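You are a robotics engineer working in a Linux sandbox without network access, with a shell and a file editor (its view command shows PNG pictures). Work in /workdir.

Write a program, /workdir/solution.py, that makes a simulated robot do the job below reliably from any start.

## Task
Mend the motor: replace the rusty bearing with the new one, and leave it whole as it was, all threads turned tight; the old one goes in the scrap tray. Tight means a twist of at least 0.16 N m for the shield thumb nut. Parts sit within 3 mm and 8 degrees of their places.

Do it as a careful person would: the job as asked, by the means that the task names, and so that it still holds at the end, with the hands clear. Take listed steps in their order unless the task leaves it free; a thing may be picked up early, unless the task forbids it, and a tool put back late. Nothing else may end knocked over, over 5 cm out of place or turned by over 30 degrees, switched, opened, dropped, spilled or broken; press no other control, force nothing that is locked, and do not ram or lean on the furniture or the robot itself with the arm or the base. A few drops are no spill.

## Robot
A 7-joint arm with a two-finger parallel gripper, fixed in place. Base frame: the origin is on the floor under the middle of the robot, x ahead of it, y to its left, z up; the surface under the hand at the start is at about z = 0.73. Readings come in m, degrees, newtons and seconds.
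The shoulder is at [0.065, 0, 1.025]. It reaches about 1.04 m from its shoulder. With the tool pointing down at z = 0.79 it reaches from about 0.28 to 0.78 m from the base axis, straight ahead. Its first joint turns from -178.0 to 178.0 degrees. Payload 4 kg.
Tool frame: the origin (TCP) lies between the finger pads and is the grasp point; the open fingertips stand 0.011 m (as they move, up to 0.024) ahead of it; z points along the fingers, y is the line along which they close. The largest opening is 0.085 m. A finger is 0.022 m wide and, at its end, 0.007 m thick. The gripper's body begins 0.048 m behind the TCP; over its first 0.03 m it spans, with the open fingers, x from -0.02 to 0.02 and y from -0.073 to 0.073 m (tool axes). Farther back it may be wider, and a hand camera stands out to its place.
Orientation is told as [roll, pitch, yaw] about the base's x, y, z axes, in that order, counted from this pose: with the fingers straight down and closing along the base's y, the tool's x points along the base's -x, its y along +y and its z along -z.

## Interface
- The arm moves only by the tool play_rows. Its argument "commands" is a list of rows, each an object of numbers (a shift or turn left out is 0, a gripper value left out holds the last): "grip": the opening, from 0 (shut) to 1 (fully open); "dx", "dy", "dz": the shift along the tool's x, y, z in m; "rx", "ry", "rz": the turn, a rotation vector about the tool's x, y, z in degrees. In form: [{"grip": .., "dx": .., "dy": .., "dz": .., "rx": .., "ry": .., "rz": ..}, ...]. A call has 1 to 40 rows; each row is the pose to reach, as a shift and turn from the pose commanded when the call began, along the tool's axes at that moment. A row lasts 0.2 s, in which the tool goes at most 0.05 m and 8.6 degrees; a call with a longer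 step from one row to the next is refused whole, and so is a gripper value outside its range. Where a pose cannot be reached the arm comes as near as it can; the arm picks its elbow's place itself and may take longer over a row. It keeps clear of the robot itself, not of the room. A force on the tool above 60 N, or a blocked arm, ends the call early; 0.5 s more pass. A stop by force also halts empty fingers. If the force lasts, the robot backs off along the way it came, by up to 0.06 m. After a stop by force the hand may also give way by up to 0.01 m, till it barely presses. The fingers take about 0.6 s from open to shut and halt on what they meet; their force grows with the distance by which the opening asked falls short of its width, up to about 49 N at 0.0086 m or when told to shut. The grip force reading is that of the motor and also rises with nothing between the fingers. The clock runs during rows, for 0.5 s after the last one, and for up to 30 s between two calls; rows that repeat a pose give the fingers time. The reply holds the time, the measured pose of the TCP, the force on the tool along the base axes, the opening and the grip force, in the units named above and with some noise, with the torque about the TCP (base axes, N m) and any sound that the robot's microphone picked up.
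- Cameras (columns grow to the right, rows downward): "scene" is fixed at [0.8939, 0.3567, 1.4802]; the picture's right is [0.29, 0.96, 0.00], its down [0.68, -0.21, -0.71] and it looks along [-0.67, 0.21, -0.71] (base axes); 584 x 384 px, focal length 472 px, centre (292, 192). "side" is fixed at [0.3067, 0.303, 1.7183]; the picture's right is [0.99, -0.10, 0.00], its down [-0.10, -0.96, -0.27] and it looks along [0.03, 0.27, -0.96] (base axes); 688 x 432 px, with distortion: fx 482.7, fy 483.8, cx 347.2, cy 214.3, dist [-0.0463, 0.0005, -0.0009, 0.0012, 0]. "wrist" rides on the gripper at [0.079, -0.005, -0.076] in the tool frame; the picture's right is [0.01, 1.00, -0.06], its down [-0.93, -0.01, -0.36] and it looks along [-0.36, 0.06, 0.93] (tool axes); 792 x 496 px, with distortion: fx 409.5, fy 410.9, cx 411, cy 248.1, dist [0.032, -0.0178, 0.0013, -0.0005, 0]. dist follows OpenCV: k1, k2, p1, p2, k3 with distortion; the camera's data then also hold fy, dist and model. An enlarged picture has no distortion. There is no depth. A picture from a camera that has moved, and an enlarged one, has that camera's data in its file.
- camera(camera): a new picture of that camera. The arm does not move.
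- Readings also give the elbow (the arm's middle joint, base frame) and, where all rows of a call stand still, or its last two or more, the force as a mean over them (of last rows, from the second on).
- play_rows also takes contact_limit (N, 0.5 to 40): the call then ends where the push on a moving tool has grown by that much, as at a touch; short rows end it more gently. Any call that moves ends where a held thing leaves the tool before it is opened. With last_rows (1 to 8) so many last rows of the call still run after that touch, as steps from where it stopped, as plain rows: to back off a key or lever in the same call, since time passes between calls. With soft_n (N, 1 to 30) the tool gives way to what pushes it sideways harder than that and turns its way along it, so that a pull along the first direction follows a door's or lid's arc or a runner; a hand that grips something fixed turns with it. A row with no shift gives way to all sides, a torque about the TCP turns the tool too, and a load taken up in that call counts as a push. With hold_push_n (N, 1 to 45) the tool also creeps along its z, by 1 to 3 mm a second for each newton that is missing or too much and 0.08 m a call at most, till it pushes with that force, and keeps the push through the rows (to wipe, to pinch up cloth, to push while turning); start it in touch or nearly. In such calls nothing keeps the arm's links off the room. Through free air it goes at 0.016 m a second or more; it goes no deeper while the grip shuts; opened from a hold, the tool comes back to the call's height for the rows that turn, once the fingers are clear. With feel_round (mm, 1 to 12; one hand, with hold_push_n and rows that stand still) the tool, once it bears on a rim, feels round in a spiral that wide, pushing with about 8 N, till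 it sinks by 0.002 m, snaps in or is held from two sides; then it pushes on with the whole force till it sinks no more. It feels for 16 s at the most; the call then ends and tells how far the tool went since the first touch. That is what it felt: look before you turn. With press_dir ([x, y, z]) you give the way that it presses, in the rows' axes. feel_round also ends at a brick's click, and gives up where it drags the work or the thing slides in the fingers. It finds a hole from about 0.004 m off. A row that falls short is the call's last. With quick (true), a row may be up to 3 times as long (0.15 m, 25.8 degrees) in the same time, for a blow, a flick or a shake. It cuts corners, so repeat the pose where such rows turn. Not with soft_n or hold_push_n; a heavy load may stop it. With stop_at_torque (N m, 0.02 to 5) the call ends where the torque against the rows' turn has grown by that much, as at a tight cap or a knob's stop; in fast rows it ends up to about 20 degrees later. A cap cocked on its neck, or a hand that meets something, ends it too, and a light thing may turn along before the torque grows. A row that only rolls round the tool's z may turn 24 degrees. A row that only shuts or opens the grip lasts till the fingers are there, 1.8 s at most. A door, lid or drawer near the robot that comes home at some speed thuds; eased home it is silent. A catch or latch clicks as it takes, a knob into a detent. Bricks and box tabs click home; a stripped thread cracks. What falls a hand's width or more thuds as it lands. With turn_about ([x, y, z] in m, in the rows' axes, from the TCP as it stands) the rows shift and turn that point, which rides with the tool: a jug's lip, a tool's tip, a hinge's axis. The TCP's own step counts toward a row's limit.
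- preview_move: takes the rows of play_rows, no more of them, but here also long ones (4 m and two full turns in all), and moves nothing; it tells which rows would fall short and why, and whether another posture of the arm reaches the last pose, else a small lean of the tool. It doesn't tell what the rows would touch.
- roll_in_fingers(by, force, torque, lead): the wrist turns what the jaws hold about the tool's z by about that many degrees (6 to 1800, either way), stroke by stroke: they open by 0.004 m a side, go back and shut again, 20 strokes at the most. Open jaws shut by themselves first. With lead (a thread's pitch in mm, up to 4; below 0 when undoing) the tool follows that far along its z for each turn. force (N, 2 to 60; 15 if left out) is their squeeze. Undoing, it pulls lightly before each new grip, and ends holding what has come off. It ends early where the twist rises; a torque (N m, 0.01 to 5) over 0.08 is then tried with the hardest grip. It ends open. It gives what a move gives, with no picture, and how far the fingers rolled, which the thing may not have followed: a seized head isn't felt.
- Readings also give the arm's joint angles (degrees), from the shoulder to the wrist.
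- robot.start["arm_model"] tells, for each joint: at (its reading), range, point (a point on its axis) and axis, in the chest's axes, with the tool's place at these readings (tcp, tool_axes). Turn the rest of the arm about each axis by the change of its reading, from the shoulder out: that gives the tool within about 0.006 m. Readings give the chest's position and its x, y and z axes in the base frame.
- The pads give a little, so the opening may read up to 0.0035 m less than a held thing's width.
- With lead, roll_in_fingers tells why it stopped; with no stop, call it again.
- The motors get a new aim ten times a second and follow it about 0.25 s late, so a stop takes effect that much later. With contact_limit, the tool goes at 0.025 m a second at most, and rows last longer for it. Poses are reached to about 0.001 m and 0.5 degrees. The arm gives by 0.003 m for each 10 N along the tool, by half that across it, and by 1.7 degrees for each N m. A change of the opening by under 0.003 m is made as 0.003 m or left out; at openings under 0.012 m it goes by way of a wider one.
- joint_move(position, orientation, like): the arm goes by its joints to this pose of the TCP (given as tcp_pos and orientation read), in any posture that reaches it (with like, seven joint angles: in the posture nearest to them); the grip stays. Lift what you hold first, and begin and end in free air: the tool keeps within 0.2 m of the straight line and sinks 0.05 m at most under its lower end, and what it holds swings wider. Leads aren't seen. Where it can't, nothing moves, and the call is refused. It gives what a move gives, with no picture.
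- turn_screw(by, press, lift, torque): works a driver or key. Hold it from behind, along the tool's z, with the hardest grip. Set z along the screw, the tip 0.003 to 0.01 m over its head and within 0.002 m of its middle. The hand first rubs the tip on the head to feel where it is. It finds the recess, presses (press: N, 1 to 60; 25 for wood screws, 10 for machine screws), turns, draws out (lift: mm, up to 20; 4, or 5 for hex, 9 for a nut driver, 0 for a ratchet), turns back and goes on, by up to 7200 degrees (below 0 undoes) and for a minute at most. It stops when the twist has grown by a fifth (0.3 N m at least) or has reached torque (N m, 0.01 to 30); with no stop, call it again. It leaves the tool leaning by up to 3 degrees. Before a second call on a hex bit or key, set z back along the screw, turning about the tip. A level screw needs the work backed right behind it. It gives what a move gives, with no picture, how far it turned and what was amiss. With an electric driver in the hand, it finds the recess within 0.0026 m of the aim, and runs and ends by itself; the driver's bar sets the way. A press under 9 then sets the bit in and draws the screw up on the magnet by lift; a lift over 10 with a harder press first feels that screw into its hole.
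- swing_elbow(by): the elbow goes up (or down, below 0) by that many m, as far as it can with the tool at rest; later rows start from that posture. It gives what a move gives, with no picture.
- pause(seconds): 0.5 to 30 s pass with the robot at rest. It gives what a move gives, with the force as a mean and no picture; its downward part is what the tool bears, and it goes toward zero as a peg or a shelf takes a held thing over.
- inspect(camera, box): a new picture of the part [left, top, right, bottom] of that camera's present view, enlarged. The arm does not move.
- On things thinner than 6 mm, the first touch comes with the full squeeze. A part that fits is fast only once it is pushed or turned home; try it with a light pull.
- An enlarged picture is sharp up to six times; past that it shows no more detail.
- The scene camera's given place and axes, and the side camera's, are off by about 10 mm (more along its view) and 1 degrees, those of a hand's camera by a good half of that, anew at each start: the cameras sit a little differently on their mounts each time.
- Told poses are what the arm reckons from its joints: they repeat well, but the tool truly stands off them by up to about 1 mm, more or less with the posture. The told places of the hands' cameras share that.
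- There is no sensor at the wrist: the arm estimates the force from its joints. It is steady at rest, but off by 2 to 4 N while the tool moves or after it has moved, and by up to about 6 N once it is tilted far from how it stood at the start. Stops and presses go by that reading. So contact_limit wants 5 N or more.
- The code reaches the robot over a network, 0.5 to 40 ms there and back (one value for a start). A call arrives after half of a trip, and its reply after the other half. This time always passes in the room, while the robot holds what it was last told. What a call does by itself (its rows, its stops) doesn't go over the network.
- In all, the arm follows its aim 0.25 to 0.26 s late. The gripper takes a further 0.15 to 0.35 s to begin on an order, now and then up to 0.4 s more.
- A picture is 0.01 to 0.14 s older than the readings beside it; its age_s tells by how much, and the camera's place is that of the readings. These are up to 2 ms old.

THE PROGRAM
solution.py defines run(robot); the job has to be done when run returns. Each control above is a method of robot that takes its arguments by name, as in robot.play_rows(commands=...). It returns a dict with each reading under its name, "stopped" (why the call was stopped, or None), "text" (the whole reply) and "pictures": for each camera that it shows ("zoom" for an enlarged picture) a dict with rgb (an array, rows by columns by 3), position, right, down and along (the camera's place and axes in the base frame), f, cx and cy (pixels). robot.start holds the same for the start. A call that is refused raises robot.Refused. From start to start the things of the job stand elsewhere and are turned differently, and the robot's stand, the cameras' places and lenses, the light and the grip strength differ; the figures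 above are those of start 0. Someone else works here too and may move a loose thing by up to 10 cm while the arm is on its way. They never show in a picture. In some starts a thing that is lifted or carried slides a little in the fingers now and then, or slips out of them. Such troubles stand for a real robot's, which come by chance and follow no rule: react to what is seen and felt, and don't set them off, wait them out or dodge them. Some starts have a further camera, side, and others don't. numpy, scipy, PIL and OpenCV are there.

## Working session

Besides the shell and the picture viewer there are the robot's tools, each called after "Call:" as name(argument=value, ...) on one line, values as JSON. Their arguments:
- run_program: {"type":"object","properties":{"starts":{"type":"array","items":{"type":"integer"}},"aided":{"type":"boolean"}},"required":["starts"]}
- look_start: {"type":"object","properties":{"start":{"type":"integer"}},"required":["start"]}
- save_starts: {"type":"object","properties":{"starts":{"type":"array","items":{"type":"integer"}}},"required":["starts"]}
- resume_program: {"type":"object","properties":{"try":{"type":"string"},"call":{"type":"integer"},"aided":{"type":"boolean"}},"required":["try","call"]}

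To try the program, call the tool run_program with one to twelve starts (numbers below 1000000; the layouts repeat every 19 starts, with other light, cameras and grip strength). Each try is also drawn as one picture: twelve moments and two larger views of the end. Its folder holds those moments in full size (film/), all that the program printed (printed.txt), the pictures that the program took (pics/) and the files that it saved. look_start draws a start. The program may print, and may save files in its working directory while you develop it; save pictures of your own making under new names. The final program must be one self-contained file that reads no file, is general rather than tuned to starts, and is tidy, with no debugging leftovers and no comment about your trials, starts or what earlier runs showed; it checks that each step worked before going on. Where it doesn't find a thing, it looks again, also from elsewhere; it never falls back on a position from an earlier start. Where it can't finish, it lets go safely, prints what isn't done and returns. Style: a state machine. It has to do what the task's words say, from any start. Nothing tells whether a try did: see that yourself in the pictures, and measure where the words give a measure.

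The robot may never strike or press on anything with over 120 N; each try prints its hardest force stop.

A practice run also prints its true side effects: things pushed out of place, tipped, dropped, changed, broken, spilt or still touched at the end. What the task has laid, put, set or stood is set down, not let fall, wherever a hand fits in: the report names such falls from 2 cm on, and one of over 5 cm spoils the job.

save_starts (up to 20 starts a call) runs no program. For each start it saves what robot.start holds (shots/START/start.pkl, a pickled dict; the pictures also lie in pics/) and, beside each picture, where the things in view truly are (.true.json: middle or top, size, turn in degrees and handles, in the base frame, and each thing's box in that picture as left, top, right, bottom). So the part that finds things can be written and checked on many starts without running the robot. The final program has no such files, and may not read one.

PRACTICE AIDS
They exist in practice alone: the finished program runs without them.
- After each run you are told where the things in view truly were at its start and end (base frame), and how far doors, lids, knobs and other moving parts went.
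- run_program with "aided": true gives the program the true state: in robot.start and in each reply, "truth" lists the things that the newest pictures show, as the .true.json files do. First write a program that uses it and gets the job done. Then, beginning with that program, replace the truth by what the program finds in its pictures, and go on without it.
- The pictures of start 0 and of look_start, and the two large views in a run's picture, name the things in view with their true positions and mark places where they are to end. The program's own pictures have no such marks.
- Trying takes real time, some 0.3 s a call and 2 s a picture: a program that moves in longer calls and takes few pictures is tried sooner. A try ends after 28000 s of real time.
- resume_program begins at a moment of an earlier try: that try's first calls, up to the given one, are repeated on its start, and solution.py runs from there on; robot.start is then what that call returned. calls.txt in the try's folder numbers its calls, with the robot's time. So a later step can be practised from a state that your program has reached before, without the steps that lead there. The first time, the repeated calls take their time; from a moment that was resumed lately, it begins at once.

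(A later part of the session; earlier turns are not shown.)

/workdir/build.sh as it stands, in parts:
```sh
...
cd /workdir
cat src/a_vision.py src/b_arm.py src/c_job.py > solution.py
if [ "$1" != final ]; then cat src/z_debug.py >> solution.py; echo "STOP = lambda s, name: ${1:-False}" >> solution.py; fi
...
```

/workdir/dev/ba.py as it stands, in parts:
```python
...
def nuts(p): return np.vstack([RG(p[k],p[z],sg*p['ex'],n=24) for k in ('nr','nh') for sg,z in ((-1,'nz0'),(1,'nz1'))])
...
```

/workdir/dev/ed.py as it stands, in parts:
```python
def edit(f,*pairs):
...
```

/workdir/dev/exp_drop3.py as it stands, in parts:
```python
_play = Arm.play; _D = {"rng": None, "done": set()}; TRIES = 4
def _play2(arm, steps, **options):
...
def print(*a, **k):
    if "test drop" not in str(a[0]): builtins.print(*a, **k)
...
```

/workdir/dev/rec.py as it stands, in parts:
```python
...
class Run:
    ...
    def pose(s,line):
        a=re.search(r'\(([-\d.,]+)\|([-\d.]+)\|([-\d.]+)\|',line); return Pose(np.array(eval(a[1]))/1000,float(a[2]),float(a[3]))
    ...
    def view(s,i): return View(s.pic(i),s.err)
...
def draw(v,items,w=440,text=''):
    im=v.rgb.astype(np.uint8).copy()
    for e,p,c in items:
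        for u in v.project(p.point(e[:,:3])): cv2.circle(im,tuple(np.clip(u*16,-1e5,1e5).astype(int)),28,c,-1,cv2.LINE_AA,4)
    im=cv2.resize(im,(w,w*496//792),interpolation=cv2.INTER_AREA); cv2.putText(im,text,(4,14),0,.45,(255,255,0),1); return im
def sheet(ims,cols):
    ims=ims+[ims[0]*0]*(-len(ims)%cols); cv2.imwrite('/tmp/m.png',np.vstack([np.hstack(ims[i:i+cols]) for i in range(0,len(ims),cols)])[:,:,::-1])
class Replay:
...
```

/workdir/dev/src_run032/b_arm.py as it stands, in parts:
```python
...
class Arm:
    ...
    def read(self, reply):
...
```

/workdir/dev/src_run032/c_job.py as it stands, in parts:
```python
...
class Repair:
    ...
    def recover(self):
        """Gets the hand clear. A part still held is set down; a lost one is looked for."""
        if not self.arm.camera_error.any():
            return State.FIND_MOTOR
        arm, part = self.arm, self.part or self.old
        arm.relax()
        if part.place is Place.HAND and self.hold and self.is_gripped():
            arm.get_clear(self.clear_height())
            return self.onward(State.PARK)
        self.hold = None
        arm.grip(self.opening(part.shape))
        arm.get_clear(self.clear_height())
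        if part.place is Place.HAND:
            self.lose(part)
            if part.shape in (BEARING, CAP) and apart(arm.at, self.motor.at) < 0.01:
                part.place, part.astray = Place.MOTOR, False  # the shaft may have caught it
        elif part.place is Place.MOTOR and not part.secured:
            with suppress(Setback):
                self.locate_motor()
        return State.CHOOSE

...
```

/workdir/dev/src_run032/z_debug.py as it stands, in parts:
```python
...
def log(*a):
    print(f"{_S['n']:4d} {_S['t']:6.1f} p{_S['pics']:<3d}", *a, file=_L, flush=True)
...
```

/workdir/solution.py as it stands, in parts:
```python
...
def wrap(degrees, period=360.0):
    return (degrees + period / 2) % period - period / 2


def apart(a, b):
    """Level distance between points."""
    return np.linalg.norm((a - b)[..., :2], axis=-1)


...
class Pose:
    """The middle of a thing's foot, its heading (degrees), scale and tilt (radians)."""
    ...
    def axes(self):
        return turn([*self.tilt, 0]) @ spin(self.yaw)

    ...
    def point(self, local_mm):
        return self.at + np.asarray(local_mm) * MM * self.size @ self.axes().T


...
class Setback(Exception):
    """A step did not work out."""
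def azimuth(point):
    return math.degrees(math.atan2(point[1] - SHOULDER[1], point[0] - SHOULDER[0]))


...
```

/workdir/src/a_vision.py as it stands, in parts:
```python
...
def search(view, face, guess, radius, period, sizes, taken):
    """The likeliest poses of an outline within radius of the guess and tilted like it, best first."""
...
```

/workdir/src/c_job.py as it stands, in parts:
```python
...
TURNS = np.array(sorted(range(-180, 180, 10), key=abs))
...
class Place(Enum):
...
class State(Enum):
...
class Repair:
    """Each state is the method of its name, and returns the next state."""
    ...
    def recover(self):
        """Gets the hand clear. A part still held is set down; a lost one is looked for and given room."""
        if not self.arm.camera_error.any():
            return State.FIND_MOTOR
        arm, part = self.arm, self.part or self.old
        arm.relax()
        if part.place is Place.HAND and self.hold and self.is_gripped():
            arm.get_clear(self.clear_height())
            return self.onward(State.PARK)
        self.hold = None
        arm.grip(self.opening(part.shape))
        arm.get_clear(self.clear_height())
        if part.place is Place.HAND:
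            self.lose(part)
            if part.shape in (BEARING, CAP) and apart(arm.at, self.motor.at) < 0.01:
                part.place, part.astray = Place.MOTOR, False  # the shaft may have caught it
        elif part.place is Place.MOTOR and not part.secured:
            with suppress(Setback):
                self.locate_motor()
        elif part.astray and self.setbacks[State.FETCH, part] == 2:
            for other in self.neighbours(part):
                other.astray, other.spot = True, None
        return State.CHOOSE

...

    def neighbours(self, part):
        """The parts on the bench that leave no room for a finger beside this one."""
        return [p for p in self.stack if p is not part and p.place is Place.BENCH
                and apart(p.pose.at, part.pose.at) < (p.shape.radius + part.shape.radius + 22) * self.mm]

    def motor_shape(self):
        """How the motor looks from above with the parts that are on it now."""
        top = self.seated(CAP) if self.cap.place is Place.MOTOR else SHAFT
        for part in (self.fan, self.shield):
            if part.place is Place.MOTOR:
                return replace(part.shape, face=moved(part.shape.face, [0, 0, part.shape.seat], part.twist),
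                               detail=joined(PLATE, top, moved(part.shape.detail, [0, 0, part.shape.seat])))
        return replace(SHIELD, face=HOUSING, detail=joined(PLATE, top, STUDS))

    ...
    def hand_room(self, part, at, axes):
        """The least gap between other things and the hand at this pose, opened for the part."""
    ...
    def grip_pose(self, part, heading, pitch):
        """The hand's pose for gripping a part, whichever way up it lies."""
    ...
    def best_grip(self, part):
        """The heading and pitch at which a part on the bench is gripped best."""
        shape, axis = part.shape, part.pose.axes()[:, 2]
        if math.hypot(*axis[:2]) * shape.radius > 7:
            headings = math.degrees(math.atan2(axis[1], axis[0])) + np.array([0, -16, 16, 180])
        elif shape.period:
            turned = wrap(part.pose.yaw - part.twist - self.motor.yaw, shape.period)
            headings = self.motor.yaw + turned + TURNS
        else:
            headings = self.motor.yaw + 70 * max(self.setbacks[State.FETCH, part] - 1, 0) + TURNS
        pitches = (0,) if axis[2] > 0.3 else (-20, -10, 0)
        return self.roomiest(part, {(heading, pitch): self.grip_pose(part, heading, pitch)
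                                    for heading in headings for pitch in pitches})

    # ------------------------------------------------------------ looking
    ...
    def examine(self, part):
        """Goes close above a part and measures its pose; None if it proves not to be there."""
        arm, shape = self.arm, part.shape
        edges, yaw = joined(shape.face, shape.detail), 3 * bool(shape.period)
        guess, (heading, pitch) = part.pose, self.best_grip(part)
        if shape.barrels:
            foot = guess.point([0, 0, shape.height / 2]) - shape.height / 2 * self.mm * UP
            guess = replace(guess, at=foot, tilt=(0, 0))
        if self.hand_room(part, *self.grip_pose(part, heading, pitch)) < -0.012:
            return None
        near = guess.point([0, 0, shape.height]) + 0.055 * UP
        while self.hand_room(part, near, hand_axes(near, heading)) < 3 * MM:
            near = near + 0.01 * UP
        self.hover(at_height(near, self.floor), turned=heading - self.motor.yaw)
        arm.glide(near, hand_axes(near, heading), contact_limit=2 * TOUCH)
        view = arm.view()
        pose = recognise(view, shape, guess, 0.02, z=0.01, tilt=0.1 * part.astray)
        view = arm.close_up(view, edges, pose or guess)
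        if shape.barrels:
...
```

Call:
run_program(starts=[113,116,121,122,123,125,126,120], aided=true)

```text
start 113: the program ran to its end; ended at 1893 s after 1199 calls; force stops 0; side effects: none; picture: runs/035_start113/film.png
truly, at the start (base frame, m): new bearing middle [0.286, -0.502, 0.739], turned -97.0 degrees; motor end shield middle [0.398, -0.359, 0.796], turned -97.0 degrees; motor fan middle [0.404, -0.36, 0.82], turned -97.0 degrees; shield thumb nut middle [0.392, -0.414, 0.798], turned -97.0 degrees; shaft cap middle [0.398, -0.359, 0.848], turned -97.0 degrees; motor scrap top [0.272, -0.622, 0.738], turned -97.0 degrees; fan motor middle [0.398, -0.359, 0.792], turned -97.0 degrees; motor job board middle [0.389, -0.358, 0.729], turned -97.0 degrees; blue shirt middle [0.637, 0.098, 0.771], its own corners (two of the hem, then the upper outer ends) [[0.634, 0.004, 0.73], [0.619, 0.111, 0.729], [0.755, 0.003, 0.739], [0.569, 0.036, 0.728]], the middle of its top edge [0.682, 0.204, 0.732], 12% lying open; motor leaflet middle [0.696, -0.443, 0.856], turned -102.0 degrees
truly, at the end (base frame, m): new bearing middle [0.4, -0.359, 0.795], turned -95.0 degrees; motor end shield middle [0.4, -0.358, 0.796], turned -98.0 degrees; motor fan middle [0.406, -0.359, 0.82], turned -97.0 degrees; shield thumb nut middle [0.407, -0.303, 0.798], turned 120.0 degrees; shield thumb nut middle [0.392, -0.414, 0.798], turned -86.0 degrees; shaft cap middle [0.399, -0.358, 0.848], turned -94.0 degrees; rusty bearing middle [0.272, -0.625, 0.743], turned 65.0 degrees; motor scrap top [0.272, -0.622, 0.738], turned -97.0 degrees; fan motor middle [0.399, -0.358, 0.792], turned -97.0 degrees; motor job board middle [0.389, -0.358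, 0.729], turned -97.0 degrees; motor leaflet middle [0.724, -0.453, 0.856], turned -97.0 degrees; scrap tray middle [0.272, -0.622, 0.745], turned -97.0 degrees
SECURE, new bearing: it is not on the motor
SECURE, cap: it is not on the motor
FETCH, cap: the fingers met something on their way down
FETCH, cap: the fingers met something on their way down
FETCH, cap: the fingers met something on their way down
The motor is mended.
sim 1892.5 real 3059 calls 1199 pics 222

start 116: the program ran to its end; ended at 1526 s after 981 calls; force stops 0; side effects: motor worn was dropped, not set down; picture: runs/035_start116/film.png
truly, at the start (base frame, m): new bearing middle [0.584, 0.349, 0.745], turned -8.0 degrees; motor end shield middle [0.451, 0.468, 0.807], turned -8.0 degrees; motor fan middle [0.452, 0.475, 0.833], turned -8.0 degrees; shield thumb nut middle [0.511, 0.46, 0.81], turned -8.0 degrees; shaft cap middle [0.451, 0.468, 0.863], turned -8.0 degrees; motor scrap top [0.7, 0.332, 0.744], turned -8.0 degrees; fan motor middle [0.451, 0.468, 0.803], turned -8.0 degrees; motor job board middle [0.45, 0.458, 0.734], turned -8.0 degrees; scrap tray middle [0.7, 0.332, 0.751], turned -8.0 degrees
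truly, at the end (base frame, m): new bearing middle [0.451, 0.469, 0.806], turned 38.0 degrees; motor end shield middle [0.451, 0.469, 0.807], turned -8.0 degrees; motor fan middle [0.264, 0.39, 0.762], turned -9.0 degrees; shield thumb nut middle [0.391, 0.477, 0.81], turned -30.0 degrees; shield thumb nut middle [0.176, 0.425, 0.75], turned -19.0 degrees; shaft cap middle [0.584, 0.421, 0.747], turned 146.0 degrees; rusty bearing middle [0.683, 0.33, 0.749], turned -8.0 degrees; motor scrap top [0.699, 0.332, 0.744], turned -8.0 degrees; fan motor middle [0.451, 0.468, 0.803], turned -8.0 degrees; motor job board middle [0.45, 0.459, 0.734], turned -8.0 degrees; scrap tray middle [0.699, 0.332, 0.751], turned -8.0 degrees; motor leaflet middle [0.425, 0.763, 0.861], turned -13.0 degrees
PARK, first nut: stopped in row 11: the held thing left the tool; the commanded pose is now the measured one
FETCH, second nut: stopped in row 6: the held thing left the tool; the commanded pose is now the measured one
FETCH, second nut: it is not to be seen
FETCH, second nut: it is not to be seen
FETCH, second nut: it is not to be seen
FETCH, second nut: it is not to be seen
Not done: the second nut is not in place; the fan is not in place; the cap is not in place
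sim 1526.1 real 2472 calls 981 pics 230

start 121: the program ran to its end; ended at 660 s after 420 calls; force stops 0; side effects: none; picture: runs/035_start121/film.png
truly, at the start (base frame, m): new bearing middle [0.532, 0.406, 0.753], turned 5.0 degrees; motor end shield middle [0.367, 0.488, 0.812], turned 5.0 degrees; motor fan middle [0.366, 0.494, 0.837], turned 5.0 degrees; shield thumb nut middle [0.309, 0.483, 0.815], turned 5.0 degrees; shield thumb nut middle [0.425, 0.492, 0.817], turned -18.0 degrees; shaft cap middle [0.367, 0.488, 0.866], turned 5.0 degrees; motor scrap top [0.652, 0.403, 0.752], turned -177.0 degrees; fan motor middle [0.367, 0.488, 0.808], turned 5.0 degrees; motor job board middle [0.368, 0.478, 0.742], turned 5.0 degrees; blue shirt middle [-0.128, 0.632, 0.784], its own corners (two of the hem, then the upper outer ends) [[-0.035, 0.647, 0.744], [-0.137, 0.612, 0.742], [-0.058, 0.767, 0.752], [-0.054, 0.578, 0.742]], the middle of its top edge [-0.241, 0.655, 0.745], 12% lying open
truly, at the end (base frame, m): new bearing middle [0.532, 0.406, 0.753], turned 5.0 degrees; motor end shield middle [0.367, 0.487, 0.812], turned 5.0 degrees; motor fan middle [0.165, 0.444, 0.77], turned 4.0 degrees; shield thumb nut middle [0.425, 0.511, 0.762], turned -26.0 degrees; shield thumb nut middle [0.091, 0.351, 0.756], turned -14.0 degrees; shaft cap middle [0.503, 0.467, 0.755], turned 149.0 degrees; rusty bearing middle [0.367, 0.487, 0.811], turned 5.0 degrees; motor scrap top [0.652, 0.403, 0.752], turned -177.0 degrees; fan motor middle [0.367, 0.487, 0.808], turned 5.0 degrees; motor job board middle [0.368, 0.478, 0.742], turned 5.0 degrees; scrap tray middle [0.652, 0.403, 0.76], turned -177.0 degrees; motor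 leaflet middle [0.406, 0.765, 0.869], turned 1.0 degrees
FETCH, first nut: the fingers met something on their way down
FETCH, first nut: the fingers met something on their way down
FETCH, first nut: the fingers met something on their way down
FETCH, first nut: the fingers met something on their way down
FETCH, first nut: it is not to be seen
Not done: the new bearing is not in place; the first nut is not in place; the second nut is not in place; the fan is not in place; the cap is not in place; the rusty bearing is not in the tray
sim 659.6 real 1152 calls 420 pics 102

start 122: the program ran to its end; ended at 1601 s after 1027 calls; force stops 0; side effects: none; picture: runs/035_start122/film.png
truly, at the start (base frame, m): new bearing middle [0.431, 0.47, 0.748], turned 13.0 degrees; motor end shield middle [0.264, 0.528, 0.806], turned 13.0 degrees; motor fan middle [0.263, 0.534, 0.831], turned 13.0 degrees; shield thumb nut middle [0.32, 0.541, 0.809], turned 13.0 degrees; shaft cap middle [0.264, 0.528, 0.86], turned 13.0 degrees; motor scrap top [0.545, 0.497, 0.747], turned 13.0 degrees; fan motor middle [0.264, 0.528, 0.802], turned 13.0 degrees
truly, at the end (base frame, m): new bearing middle [0.265, 0.528, 0.805], turned 12.0 degrees; motor end shield middle [0.265, 0.527, 0.806], turned 12.0 degrees; motor fan middle [0.264, 0.534, 0.831], turned 12.0 degrees; shield thumb nut middle [0.209, 0.515, 0.809], turned -104.0 degrees; shield thumb nut middle [0.321, 0.54, 0.809], turned -44.0 degrees; shaft cap middle [0.265, 0.528, 0.86], turned 136.0 degrees; rusty bearing middle [0.552, 0.49, 0.752], turned 131.0 degrees; motor scrap top [0.545, 0.497, 0.747], turned 13.0 degrees; fan motor middle [0.265, 0.528, 0.802], turned 13.0 degrees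; motor job board middle [0.267, 0.519, 0.738], turned 13.0 degrees; motor leaflet middle [0.136, 0.803, 0.865], turned 6.0 degrees; scrap tray middle [0.545, 0.497, 0.754], turned 13.0 degrees
The motor is mended.
sim 1600.9 real 2568 calls 1027 pics 213

start 123: the program ran to its end; ended at 1968 s after 1229 calls; force stops 0; side effects: none; picture: runs/035_start123/film.png
truly, at the start (base frame, m): new bearing middle [0.376, 0.551, 0.742], turned 4.0 degrees; motor end shield middle [0.213, 0.633, 0.807], turned 4.0 degrees; motor fan middle [0.212, 0.64, 0.835], turned 4.0 degrees; shield thumb nut middle [0.149, 0.628, 0.81], turned 4.0 degrees; shaft cap middle [0.213, 0.633, 0.867], turned 4.0 degrees; motor scrap top [0.509, 0.567, 0.74], turned 102.0 degrees; fan motor middle [0.213, 0.633, 0.803], turned 4.0 degrees; motor job board middle [0.213, 0.623, 0.731], turned 4.0 degrees
truly, at the end (base frame, m): new bearing middle [0.214, 0.631, 0.806], turned 121.0 degrees; motor end shield middle [0.214, 0.631, 0.807], turned 2.0 degrees; motor fan middle [0.214, 0.638, 0.835], turned 2.0 degrees; shield thumb nut middle [0.15, 0.628, 0.81], turned -106.0 degrees; shaft cap middle [0.214, 0.63, 0.867], turned -114.0 degrees; rusty bearing middle [0.511, 0.568, 0.746], turned 15.0 degrees; motor scrap top [0.509, 0.567, 0.74], turned 102.0 degrees; fan motor middle [0.214, 0.63, 0.803], turned 2.0 degrees; motor job board middle [0.213, 0.624, 0.731], turned 4.0 degrees; motor leaflet middle [0.242, 0.973, 0.857], turned 5.0 degrees; scrap tray middle [0.509, 0.567, 0.747], turned 102.0 degrees
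SECURE, new bearing: it is not on the motor
FETCH, new bearing: stopped in row 4: the held thing left the tool; the commanded pose is now the measured one
TURN_UP, first nut: it does not come to stand
TURN_UP, second nut: stopped in row 8: the held thing left the tool; the commanded pose is now the measured one
FETCH, cap: stopped in row 6: the held thing left the tool; the commanded pose is now the measured one
The motor is mended.
sim 1967.5 real 3330 calls 1224 pics 233

start 125: the program ran to its end; ended at 1322 s after 841 calls; force stops 0; side effects: none; picture: runs/035_start125/film.png
truly, at the start (base frame, m): new bearing middle [0.486, 0.473, 0.753], turned 10.0 degrees; motor end shield middle [0.323, 0.543, 0.814], turned 10.0 degrees; motor fan middle [0.321, 0.549, 0.84], turned 10.0 degrees; shield thumb nut middle [0.381, 0.553, 0.817], turned -142.0 degrees; shaft cap middle [0.323, 0.543, 0.869], turned 10.0 degrees; motor scrap top [0.6, 0.494, 0.752], turned 10.0 degrees
truly, at the end (base frame, m): new bearing middle [0.323, 0.543, 0.813], turned 59.0 degrees; motor end shield middle [0.323, 0.543, 0.814], turned 10.0 degrees; motor fan middle [0.171, 0.411, 0.77], turned 11.0 degrees; shield thumb nut middle [0.264, 0.533, 0.817], turned 92.0 degrees; shield thumb nut middle [0.293, 0.466, 0.758], turned -20.0 degrees; shaft cap middle [0.455, 0.584, 0.756], turned 14.0 degrees; rusty bearing middle [0.602, 0.494, 0.757], turned 111.0 degrees; motor scrap top [0.601, 0.494, 0.752], turned 10.0 degrees; fan motor middle [0.322, 0.543, 0.81], turned 10.0 degrees; motor job board middle [0.324, 0.533, 0.743], turned 10.0 degrees; scrap tray middle [0.601, 0.494, 0.76], turned 10.0 degrees; motor leaflet middle [0.2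, 0.817, 0.87], turned 12.0 degrees
FETCH, first nut: the fingers met something on their way down
FETCH, first nut: the fingers met something on their way down
FETCH, second nut: the fingers met something on their way down
FETCH, second nut: the fingers met something on their way down
FETCH, second nut: the fingers met something on their way down
FETCH, second nut: the fingers met something on their way down
FETCH, second nut: the fingers met something on their way down
Not done: the second nut is not in place; the fan is not in place; the cap is not in place
sim 1321.7 real 2065 calls 841 pics 173

start 126: the program ran to its end; ended at 1515 s after 949 calls; force stops 0; side effects: none; picture: runs/035_start126/film.png
truly, at the start (base frame, m): new bearing middle [0.428, 0.496, 0.751], turned 7.0 degrees; motor end shield middle [0.258, 0.576, 0.813], turned 7.0 degrees; motor fan middle [0.257, 0.582, 0.839], turned 7.0 degrees; shield thumb nut middle [0.198, 0.569, 0.817], turned -174.0 degrees; shield thumb nut middle [0.319, 0.583, 0.817], turned 59.0 degrees; shaft cap middle [0.258, 0.576, 0.87], turned 7.0 degrees; motor scrap top [0.562, 0.509, 0.75], turned -161.0 degrees; blue shirt middle [-0.242, 0.701, 0.782], its own corners (two of the hem, then the upper outer ends) [[-0.149, 0.72, 0.742], [-0.25, 0.681, 0.74], [-0.177, 0.838, 0.75], [-0.166, 0.65, 0.739]], the middle of its top edge [-0.355, 0.72, 0.743], 12% lying open; washing basket middle [-0.252, 0.722, 0.779], turned 97.0 degrees; fan motor middle [0.258, 0.576, 0.809], turned 7.0 degrees; motor job board middle [0.259, 0.566, 0.74], turned 7.0 degrees
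truly, at the end (base frame, m): new bearing middle [0.258, 0.574, 0.812], turned 50.0 degrees; motor end shield middle [0.259, 0.574, 0.813], turned -173.0 degrees; motor fan middle [0.253, 0.569, 0.839], turned 127.0 degrees; shield thumb nut middle [0.198, 0.566, 0.816], turned -128.0 degrees; shield thumb nut middle [0.318, 0.581, 0.816], turned 130.0 degrees; shaft cap middle [0.258, 0.573, 0.87], turned 37.0 degrees; rusty bearing middle [0.564, 0.509, 0.755], turned -162.0 degrees; motor scrap top [0.562, 0.509, 0.75], turned -161.0 degrees; fan motor middle [0.258, 0.573, 0.809], turned 7.0 degrees; motor job board middle [0.26, 0.566, 0.74], turned 7.0 degrees; motor leaflet middle [0.295, 0.913, 0.867], turned 5.0 degrees; scrap tray middle [0.562, 0.509, 0.756], turned -161.0 degrees
SECURE, new bearing: it is not on the motor
The motor is mended.
sim 1515.4 real 2515 calls 949 pics 176

start 120: the program ran to its end; ended at 1607 s after 885 calls; force stops 0; side effects: none; picture: runs/035_start120/film.png
truly, at the start (base frame, m): new bearing middle [0.525, 0.51, 0.748], turned 4.0 degrees; motor end shield middle [0.361, 0.596, 0.81], turned 4.0 degrees; motor fan middle [0.36, 0.603, 0.837], turned 4.0 degrees; shield thumb nut middle [0.422, 0.601, 0.814], turned -16.0 degrees; shaft cap middle [0.361, 0.596, 0.867], turned 4.0 degrees; motor scrap top [0.657, 0.526, 0.748], turned -69.0 degrees; fan motor middle [0.361, 0.596, 0.806], turned 4.0 degrees; motor job board middle [0.362, 0.586, 0.737], turned 4.0 degrees
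truly, at the end (base frame, m): new bearing middle [0.398, 0.596, 0.802], turned 158.0 degrees; motor end shield middle [0.157, 0.648, 0.754], turned 4.0 degrees; motor fan middle [0.107, 0.476, 0.766], turned 105.0 degrees; shield thumb nut middle [0.066, 0.523, 0.751], turned -148.0 degrees; shield thumb nut middle [0.493, 0.559, 0.751], turned -81.0 degrees; shaft cap middle [0.081, 0.461, 0.751], turned 89.0 degrees; rusty bearing middle [0.656, 0.525, 0.753], turned -129.0 degrees; motor scrap top [0.657, 0.526, 0.748], turned -69.0 degrees; fan motor middle [0.361, 0.596, 0.806], turned 4.0 degrees; motor job board middle [0.362, 0.586, 0.737], turned 4.0 degrees; scrap tray middle [0.657, 0.526, 0.755], turned -69.0 degrees
SECURE, new bearing: it is not on the motor
FETCH, new bearing: it is not to be seen
FETCH, new bearing: it is not to be seen
FETCH, new bearing: it is not to be seen
FETCH, new bearing: it is not to be seen
FETCH, new bearing: it is not to be seen
Not done: the new bearing is not in place; the shield is not in place; the first nut is not in place; the second nut is not in place; the fan is not in place; the cap is not in place
sim 1607.0 real 2228 calls 885 pics 189
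```

```bash
cd /workdir && cat > /tmp/t.py <<'E'
exec(open('/workdir/dev/rec.py').read())
ims=[]
for s in (116,120,121,125):
    r=Run(f'035_start{s}')
    k=[i for i,x in enumerate(r.log) if 'EXP drop' in x or 'SETBACK fetch stopped' in x][-1]
    n=int(re.search(r' p(\d+)',r.log[k])[1])
    print(s,r.log[k][:100], r.motor.at, r.motor.yaw, sum('EXP drop' in x for x in r.log))
    L=[x for x in r.log[k+1:] if ' . ' not in x and 'STATE' not in x and 'test drop' not in x]
    for x in L[:9]: print('   ',x[:160])
    if s==116: pics=[n+1,n+2,n+3,n+4,n+5,n+6]
    else:
        m=[int(re.search(r' p(\d+)',x)[1]) for x in L if ' locate ' in x or 'examine' in x][0]
        f=[int(re.search(r' p(\d+)',x)[1]) for x in r.log[k:] if 'STATE fetch' in x][0]
        pics=[f+1,m-1,m]
    for i in pics: ims.append(draw(r.view(i),[],text=f'{s} {i}'))
sheet(ims,3)
E
python3 /tmp/t.py; grep -c 'EXP drop' runs/035*/log.txt
```

```text
116  778 1302.2 p150 SETBACK fetch stopped in row 6: the held thing left the tool; the commanded pose is [0.4511 0.4687 0.7392] -7.9 7
     787 1308.3 p152   spot_fallen (174.6,419.0,744.8|0.0|1.0149|-54.9,5.4) [('176.0,425.0,750.0', -19.0, 56)]
     787 1308.3 p152   examine rejected (174.6,419.0,744.8|0.0|1.0149|-54.9,5.4) [('176.0,425.0,750.0', -19.0, 56)]
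     792 1311.8 p155   spot_fallen None [('176.0,425.0,750.0', -19.0, 56)]
     792 1311.8 p155   spot_fallen None [('176.0,425.0,750.0', -19.0, 56)]
     797 1316.3 p158   spot_fallen None [('176.0,425.0,750.0', -19.0, 56)]
     797 1316.3 p158   spot_fallen None [('176.0,425.0,750.0', -19.0, 56)]
     801 1320.6 p160   spot_fallen None [('176.0,425.0,750.0', -19.0, 56)]
     801 1320.6 p160   spot_fallen None [('176.0,425.0,750.0', -19.0, 56)]
     805 1324.3 p162   spot_fallen None [('176.0,425.0,750.0', -19.0, 56)]
120  584 1010.4 p111 EXP drop ('new bearing', True) at 0.3,0.1,182.4 [0.3608 0.5966 0.743 ] 4.3 5
     591 1022.4 p111 SETBACK feel_for it is not on the motor
     591 1022.4 p111 SETBACK secure it is not on the motor
     606 1042.2 p114   examine rejected (401.8,596.3,800.0|3.9|1.0164|0.5,-39.6) [('398.0,596.0,802.0', 158.0, 139)]
     614 1056.9 p116   examine rejected (387.2,594.6,802.5|3.9|1.0164|-13.1,53.0) [('398.0,596.0,802.0', 158.0, 139)]
     630 1093.5 p121   examine rejected (361.1,572.3,818.6|3.9|1.0164|14.7,-42.4) [('398.0,596.0,802.0', 158.0, 139)]
     636 1103.0 p122   examine rejected (398.3,582.7,741.0|3.9|1.0164|-7.1,-32.4) [('398.0,596.0,802.0', 158.0, 139)]
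     645 1127.0 p125   examine rejected (395.1,613.7,761.1|3.9|1.0164|17.3,-43.4) [('398.0,596.0,802.0', 158.0, 139)]
     645 1127.0 p125   locate (361.3,595.7,743.0|0.0|1.0164|0.0,0.0) [('398.0,596.0,802.0', 158.0, 139)]
     645 1127.0 p125 SETBACK fetch it is not to be seen
121  305  529.2 p76  EXP drop ('first nut', False) at 84.2,29.1,177.2 [0.367  0.4879 0.7482] 4.8 4
     318  542.6 p79    locate (423.4,509.6,748.2|4.5|0.9676|0.0,0.0) [('425.0,511.0,762.0', -26.0, 0), ('91.0,351.0,756.0', -14.0, 0)]
     320  545.7 p79  SETBACK fetch the fingers met something on their way down
     333  559.1 p82    locate (423.6,509.7,748.2|4.5|0.9676|0.0,0.0) [('425.0,511.0,762.0', -26.0, 0), ('91.0,351.0,756.0', -14.0, 0)]
     335  562.4 p82  SETBACK fetch the fingers met something on their way down
     348  575.9 p85    locate (423.4,509.8,748.2|4.5|0.9676|0.0,0.0) [('425.0,511.0,762.0', -26.0, 0), ('91.0,351.0,756.0', -14.0, 0)]
     350  579.1 p85  SETBACK fetch the fingers met something on their way down
     363  592.2 p88    locate (423.3,509.7,748.2|4.5|0.9676|0.0,0.0) [('425.0,511.0,762.0', -26.0, 0), ('91.0,351.0,756.0', -14.0, 0)]
     365  595.4 p88  SETBACK fetch the fingers met something on their way down
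     384  618.2 p91    examine rejected (425.0,512.2,754.1|4.5|0.9676|2.0,2.7) [('425.0,511.0,762.0', -26.0, 0), ('91.0,351.0,756.0', -14.0, 0)]
125  760 1213.9 p153 EXP drop ('second nut', True) at -95.1,-33.7,181.1 [0.3226 0.543  0.7476] 10.2 7
     767 1219.3 p155   spot_fallen (289.5,471.8,754.0|0.0|0.9931|47.8,31.4) [('264.0,533.0,817.0', 92.0, 0), ('293.0,466.0,758.0', -21.0, 57)]
     772 1228.6 p157   locate (289.1,471.7,754.6|0.0|0.9931|48.1,32.1) [('264.0,533.0,817.0', 92.0, 0), ('293.0,466.0,758.0', -21.0, 57)]
     774 1232.8 p157 SETBACK fetch the fingers met something on their way down
     783 1240.6 p159   spot_fallen (289.6,472.4,754.0|0.0|0.9931|48.2,30.4) [('264.0,533.0,817.0', 92.0, 0), ('293.0,466.0,758.0', -20.0, 56)]
     788 1250.0 p161   locate (289.1,471.6,754.2|0.0|0.9931|47.7,31.4) [('264.0,533.0,817.0', 92.0, 0), ('293.0,466.0,758.0', -20.0, 56)]
     790 1254.5 p161 SETBACK fetch the fingers met something on their way down
     799 1262.3 p163   spot_fallen (289.5,472.1,753.9|0.0|0.9931|48.1,30.6) [('264.0,533.0,817.0', 92.0, 0), ('293.0,466.0,758.0', -20.0, 57)]
     804 1271.7 p165   locate (289.0,471.9,754.5|0.0|0.9931|47.9,31.4) [('264.0,533.0,817.0', 92.0, 0), ('293.0,466.0,758.0', -20.0, 57)]
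     806 1275.8 p165 SETBACK fetch the fingers met something on their way down
runs/035_start113/log.txt:8
runs/035_start116/log.txt:7
runs/035_start120/log.txt:5
runs/035_start121/log.txt:4
runs/035_start122/log.txt:7
runs/035_start123/log.txt:8
runs/035_start125/log.txt:7
runs/035_start126/log.txt:9
```

View /tmp/m.png

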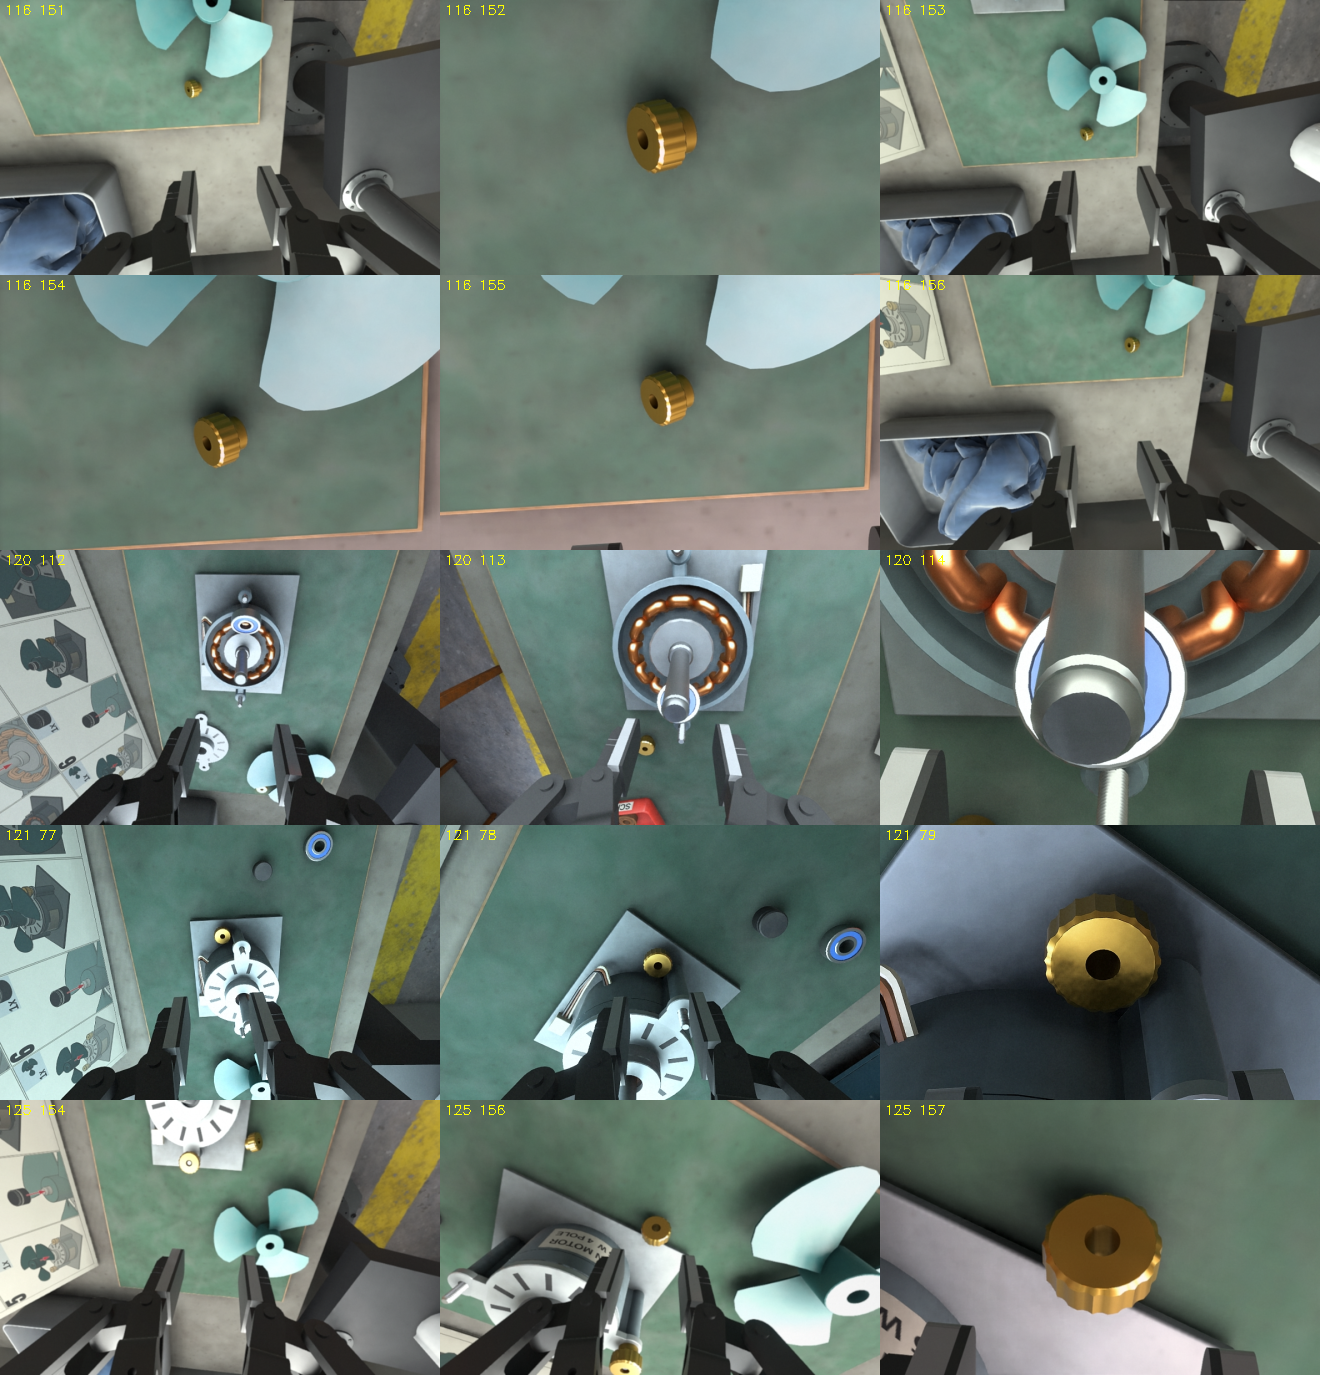

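```bash
cd /workdir && cat > /tmp/e.py <<'E'
exec(open('/workdir/dev/ed.py').read())
edit('c_job.py',
("""        elif part.astray and self.setbacks[State.FETCH, part] == 2:
            for other in self.neighbours(part):
                other.astray, other.spot = True, None
""",""),
(" is looked for and given room.", " is looked for."),
("    def neighbours(self, part):", "    def motor_shape(self):",
'''    def make_room(self, part):
        """Marks the loose parts close to this one to be moved; True if there are any."""
        close = [p for p in self.stack if p is not part and p.place is Place.BENCH and not p.astray
                 and apart(p.pose.at, part.pose.at) < (p.shape.radius + part.shape.radius + 22) * self.mm]
        for other in close:
            other.astray, other.spot = True, None
        return bool(close)

'''),
("""        if self.hand_room(part, *self.grip_pose(part, heading, pitch)) < -0.012:
            return None
""",
"""        room = self.hand_room(part, *self.grip_pose(part, heading, pitch))
        failures = self.setbacks[State.FETCH, part]
        if room < 0 and failures and self.make_room(part):
            raise Setback("other parts leave no room for the fingers")
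        if room < -0.012:
            return None
        if part.astray and failures % 2:  # something may have hidden it from that side
            heading -= math.copysign(45, wrap(heading - azimuth(guess.at)))
"""))
E
python3 /tmp/e.py && ./build.sh final && awk 'length>110' solution.py; ./build.sh && cat dev/exp_drop3.py >> solution.py && sed -i 's/; TRIES = 4$/; TRIES = 6/' solution.py && python3 -m py_compile solution.py; awk '$1>=772 && $1<=775' runs/035_start125/log.txt | cut -c1-160;  awk '$1>=318 && $1<=321' runs/035_start121/log.txt | cut -c1-160; grep -v ' \. ' runs/035_start113/log.txt | grep -A22 'SETBACK secure' | tail -24 | grep -v STATE | cut -c1-150
```

```text
1596 solution.py
1656 solution.py
 772 1228.6 p157   locate (289.1,471.7,754.6|0.0|0.9931|48.1,32.1) [('264.0,533.0,817.0', 92.0, 0), ('293.0,466.0,758.0', -21.0, 57)]
 773 1230.4 p157     . play_ 1 295.1,462.2,820.7 o 0.1,-0.1,123.6 F 1.5,0.3,-1.6 w 33.9 0.0 j3 12   
 774 1232.8 p157     . play_ 10 295.3,462.2,786.1 o 0.0,-0.1,123.6 F 1.2,-0.7,0.4 w 33.9 0.0 j3 12 stopped in row 9: the force on the tool chang  
 774 1232.8 p157 SETBACK fetch the fingers met something on their way down
 774 1232.8 p157 STATE recover second nut 1944
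 775 1233.5 p157     . play_ 1 295.3,462.2,786.1 o 0.0,-0.1,123.6 F 1.2,-0.6,0.2 w 33.9 0.0 j3 12   
 318  542.6 p79    locate (423.4,509.6,748.2|4.5|0.9676|0.0,0.0) [('425.0,511.0,762.0', -26.0, 0), ('91.0,351.0,756.0', -14.0, 0)]
 319  544.3 p79      . play_ 1 423.6,509.4,843.2 o -0.2,-0.1,-135.5 F -1.2,-1.0,0.9 w 32.8 0.1 j3 -25   
 320  545.7 p79      . play_ 14 424.1,509.9,830.8 o -0.1,-0.1,-135.5 F -0.3,-2.1,1.7 w 32.8 0.2 j3 -25 stopped in row 5: the force on the tool chang  
 320  545.7 p79  SETBACK fetch the fingers met something on their way down
 320  545.7 p79  STATE recover first nut 995
 321  546.4 p79      . play_ 1 424.0,510.1,830.8 o -0.2,-0.1,-135.5 F -0.5,-1.8,1.1 w 32.8 0.5 j3 -25   
--
 942 1563.9 p174 SETBACK secure it is not on the motor
 956 1578.0 p177   locate (321.5,-387.8,746.2|0.0|0.9293|177.0,-0.1) [('319.0,-388.0,741.0', -80.0, 180)]
 958 1582.1 p177 SETBACK fetch the fingers met something on their way down
 971 1595.3 p180   locate (321.4,-387.5,746.0|0.0|0.9293|177.0,-0.0) [('319.0,-388.0,741.0', -80.0, 180)]
 973 1599.3 p180 SETBACK fetch the fingers met something on their way down
 986 1612.7 p183   locate (321.1,-387.8,746.5|0.0|0.9293|177.7,0.1) [('319.0,-388.0,741.0', -80.0, 180)]
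 988 1616.7 p183 SETBACK fetch the fingers met something on their way down
1000 1630.8 p185   survey tray (273.3,-625.0,755.8|83.7|1.0000|0.0,0.0) new (399.2,-359.2,791.3|-96.8|0.9293|0.0,0.0) spots ['-184.6,84.7', '126.8,-43
1004 1635.9 p186   locate_motor (400.7,-358.3,734.8|-94.1|0.9293|0.0,0.0) [('399.0,-358.0,792.0', -97.0, 0)]
```

```bash
cd /workdir && cat > /tmp/e.py <<'E'
exec(open('/workdir/dev/ed.py').read())
edit('c_job.py',
("""        \"\"\"The heading and pitch at which a part on the bench is gripped best.\"\"\"
        shape, axis = part.shape, part.pose.axes()[:, 2]
""","""        \"\"\"The heading and pitch at which a part on the bench is gripped best; retries vary them.\"\"\"
        shape, axis = part.shape, part.pose.axes()[:, 2]
        retries = max(self.setbacks[State.FETCH, part] - 1, 0)
"""),
("70 * max(self.setbacks[State.FETCH, part] - 1, 0) + TURNS", "70 * retries + TURNS"),
("""        pitches = (0,) if axis[2] > 0.3 else (-20, -10, 0)
""","""        pitches = (0,) if axis[2] > 0.3 else (-20, -10, 0)
        if part.astray and retries:
            pitches += (-20, 20)
"""))
E
python3 /tmp/e.py && ./build.sh final && awk 'length>110' solution.py; ./build.sh && cat dev/exp_drop3.py >> solution.py && sed -i 's/; TRIES = 4$/; TRIES = 5/' solution.py && python3 -m py_compile solution.py
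cat > /tmp/t.py <<'E'
exec(open('/workdir/dev/rec.py').read())
import traceback
for s in (121,):
    r=Run(f'035_start{s}'); J=Repair(Replay(r)); J.motor=r.motor; J.room=np.ones((251,251)); J.cells=np.zeros((251,251,3))
    J.fan.place=Place.BENCH; J.fan.pose=Pose(J.motor.point([-190,-90,0])); J.new.pose=Pose(J.motor.point([150,-90,0]))
    n=J.nuts[1]; n.place=Place.BENCH; n.astray=True; n.pose=Pose(J.motor.point([-45,-64,7]),0,1,tuple(np.radians([48,27])))
    for k in range(4):
        J.setbacks[State.FETCH,n]=k; g=J.best_grip(n); print(g,J.hand_room(n,*J.grip_pose(n,*g)))
    n.pose=Pose(J.motor.point([-280,-90,7])); print(J.make_room(n),J.fan.astray,J.make_room(n))
E
python3 /tmp/t.py
```

```text
1599 solution.py
1659 solution.py
(np.float64(-76.64224645720873), 0) -0.0018479714838365111
(np.float64(-76.64224645720873), 0) -0.0018479714838365111
(np.float64(-60.642246457208735), -20) 0.0010764545121302507
(np.float64(-60.642246457208735), -20) 0.0010764545121302507
True True False
```

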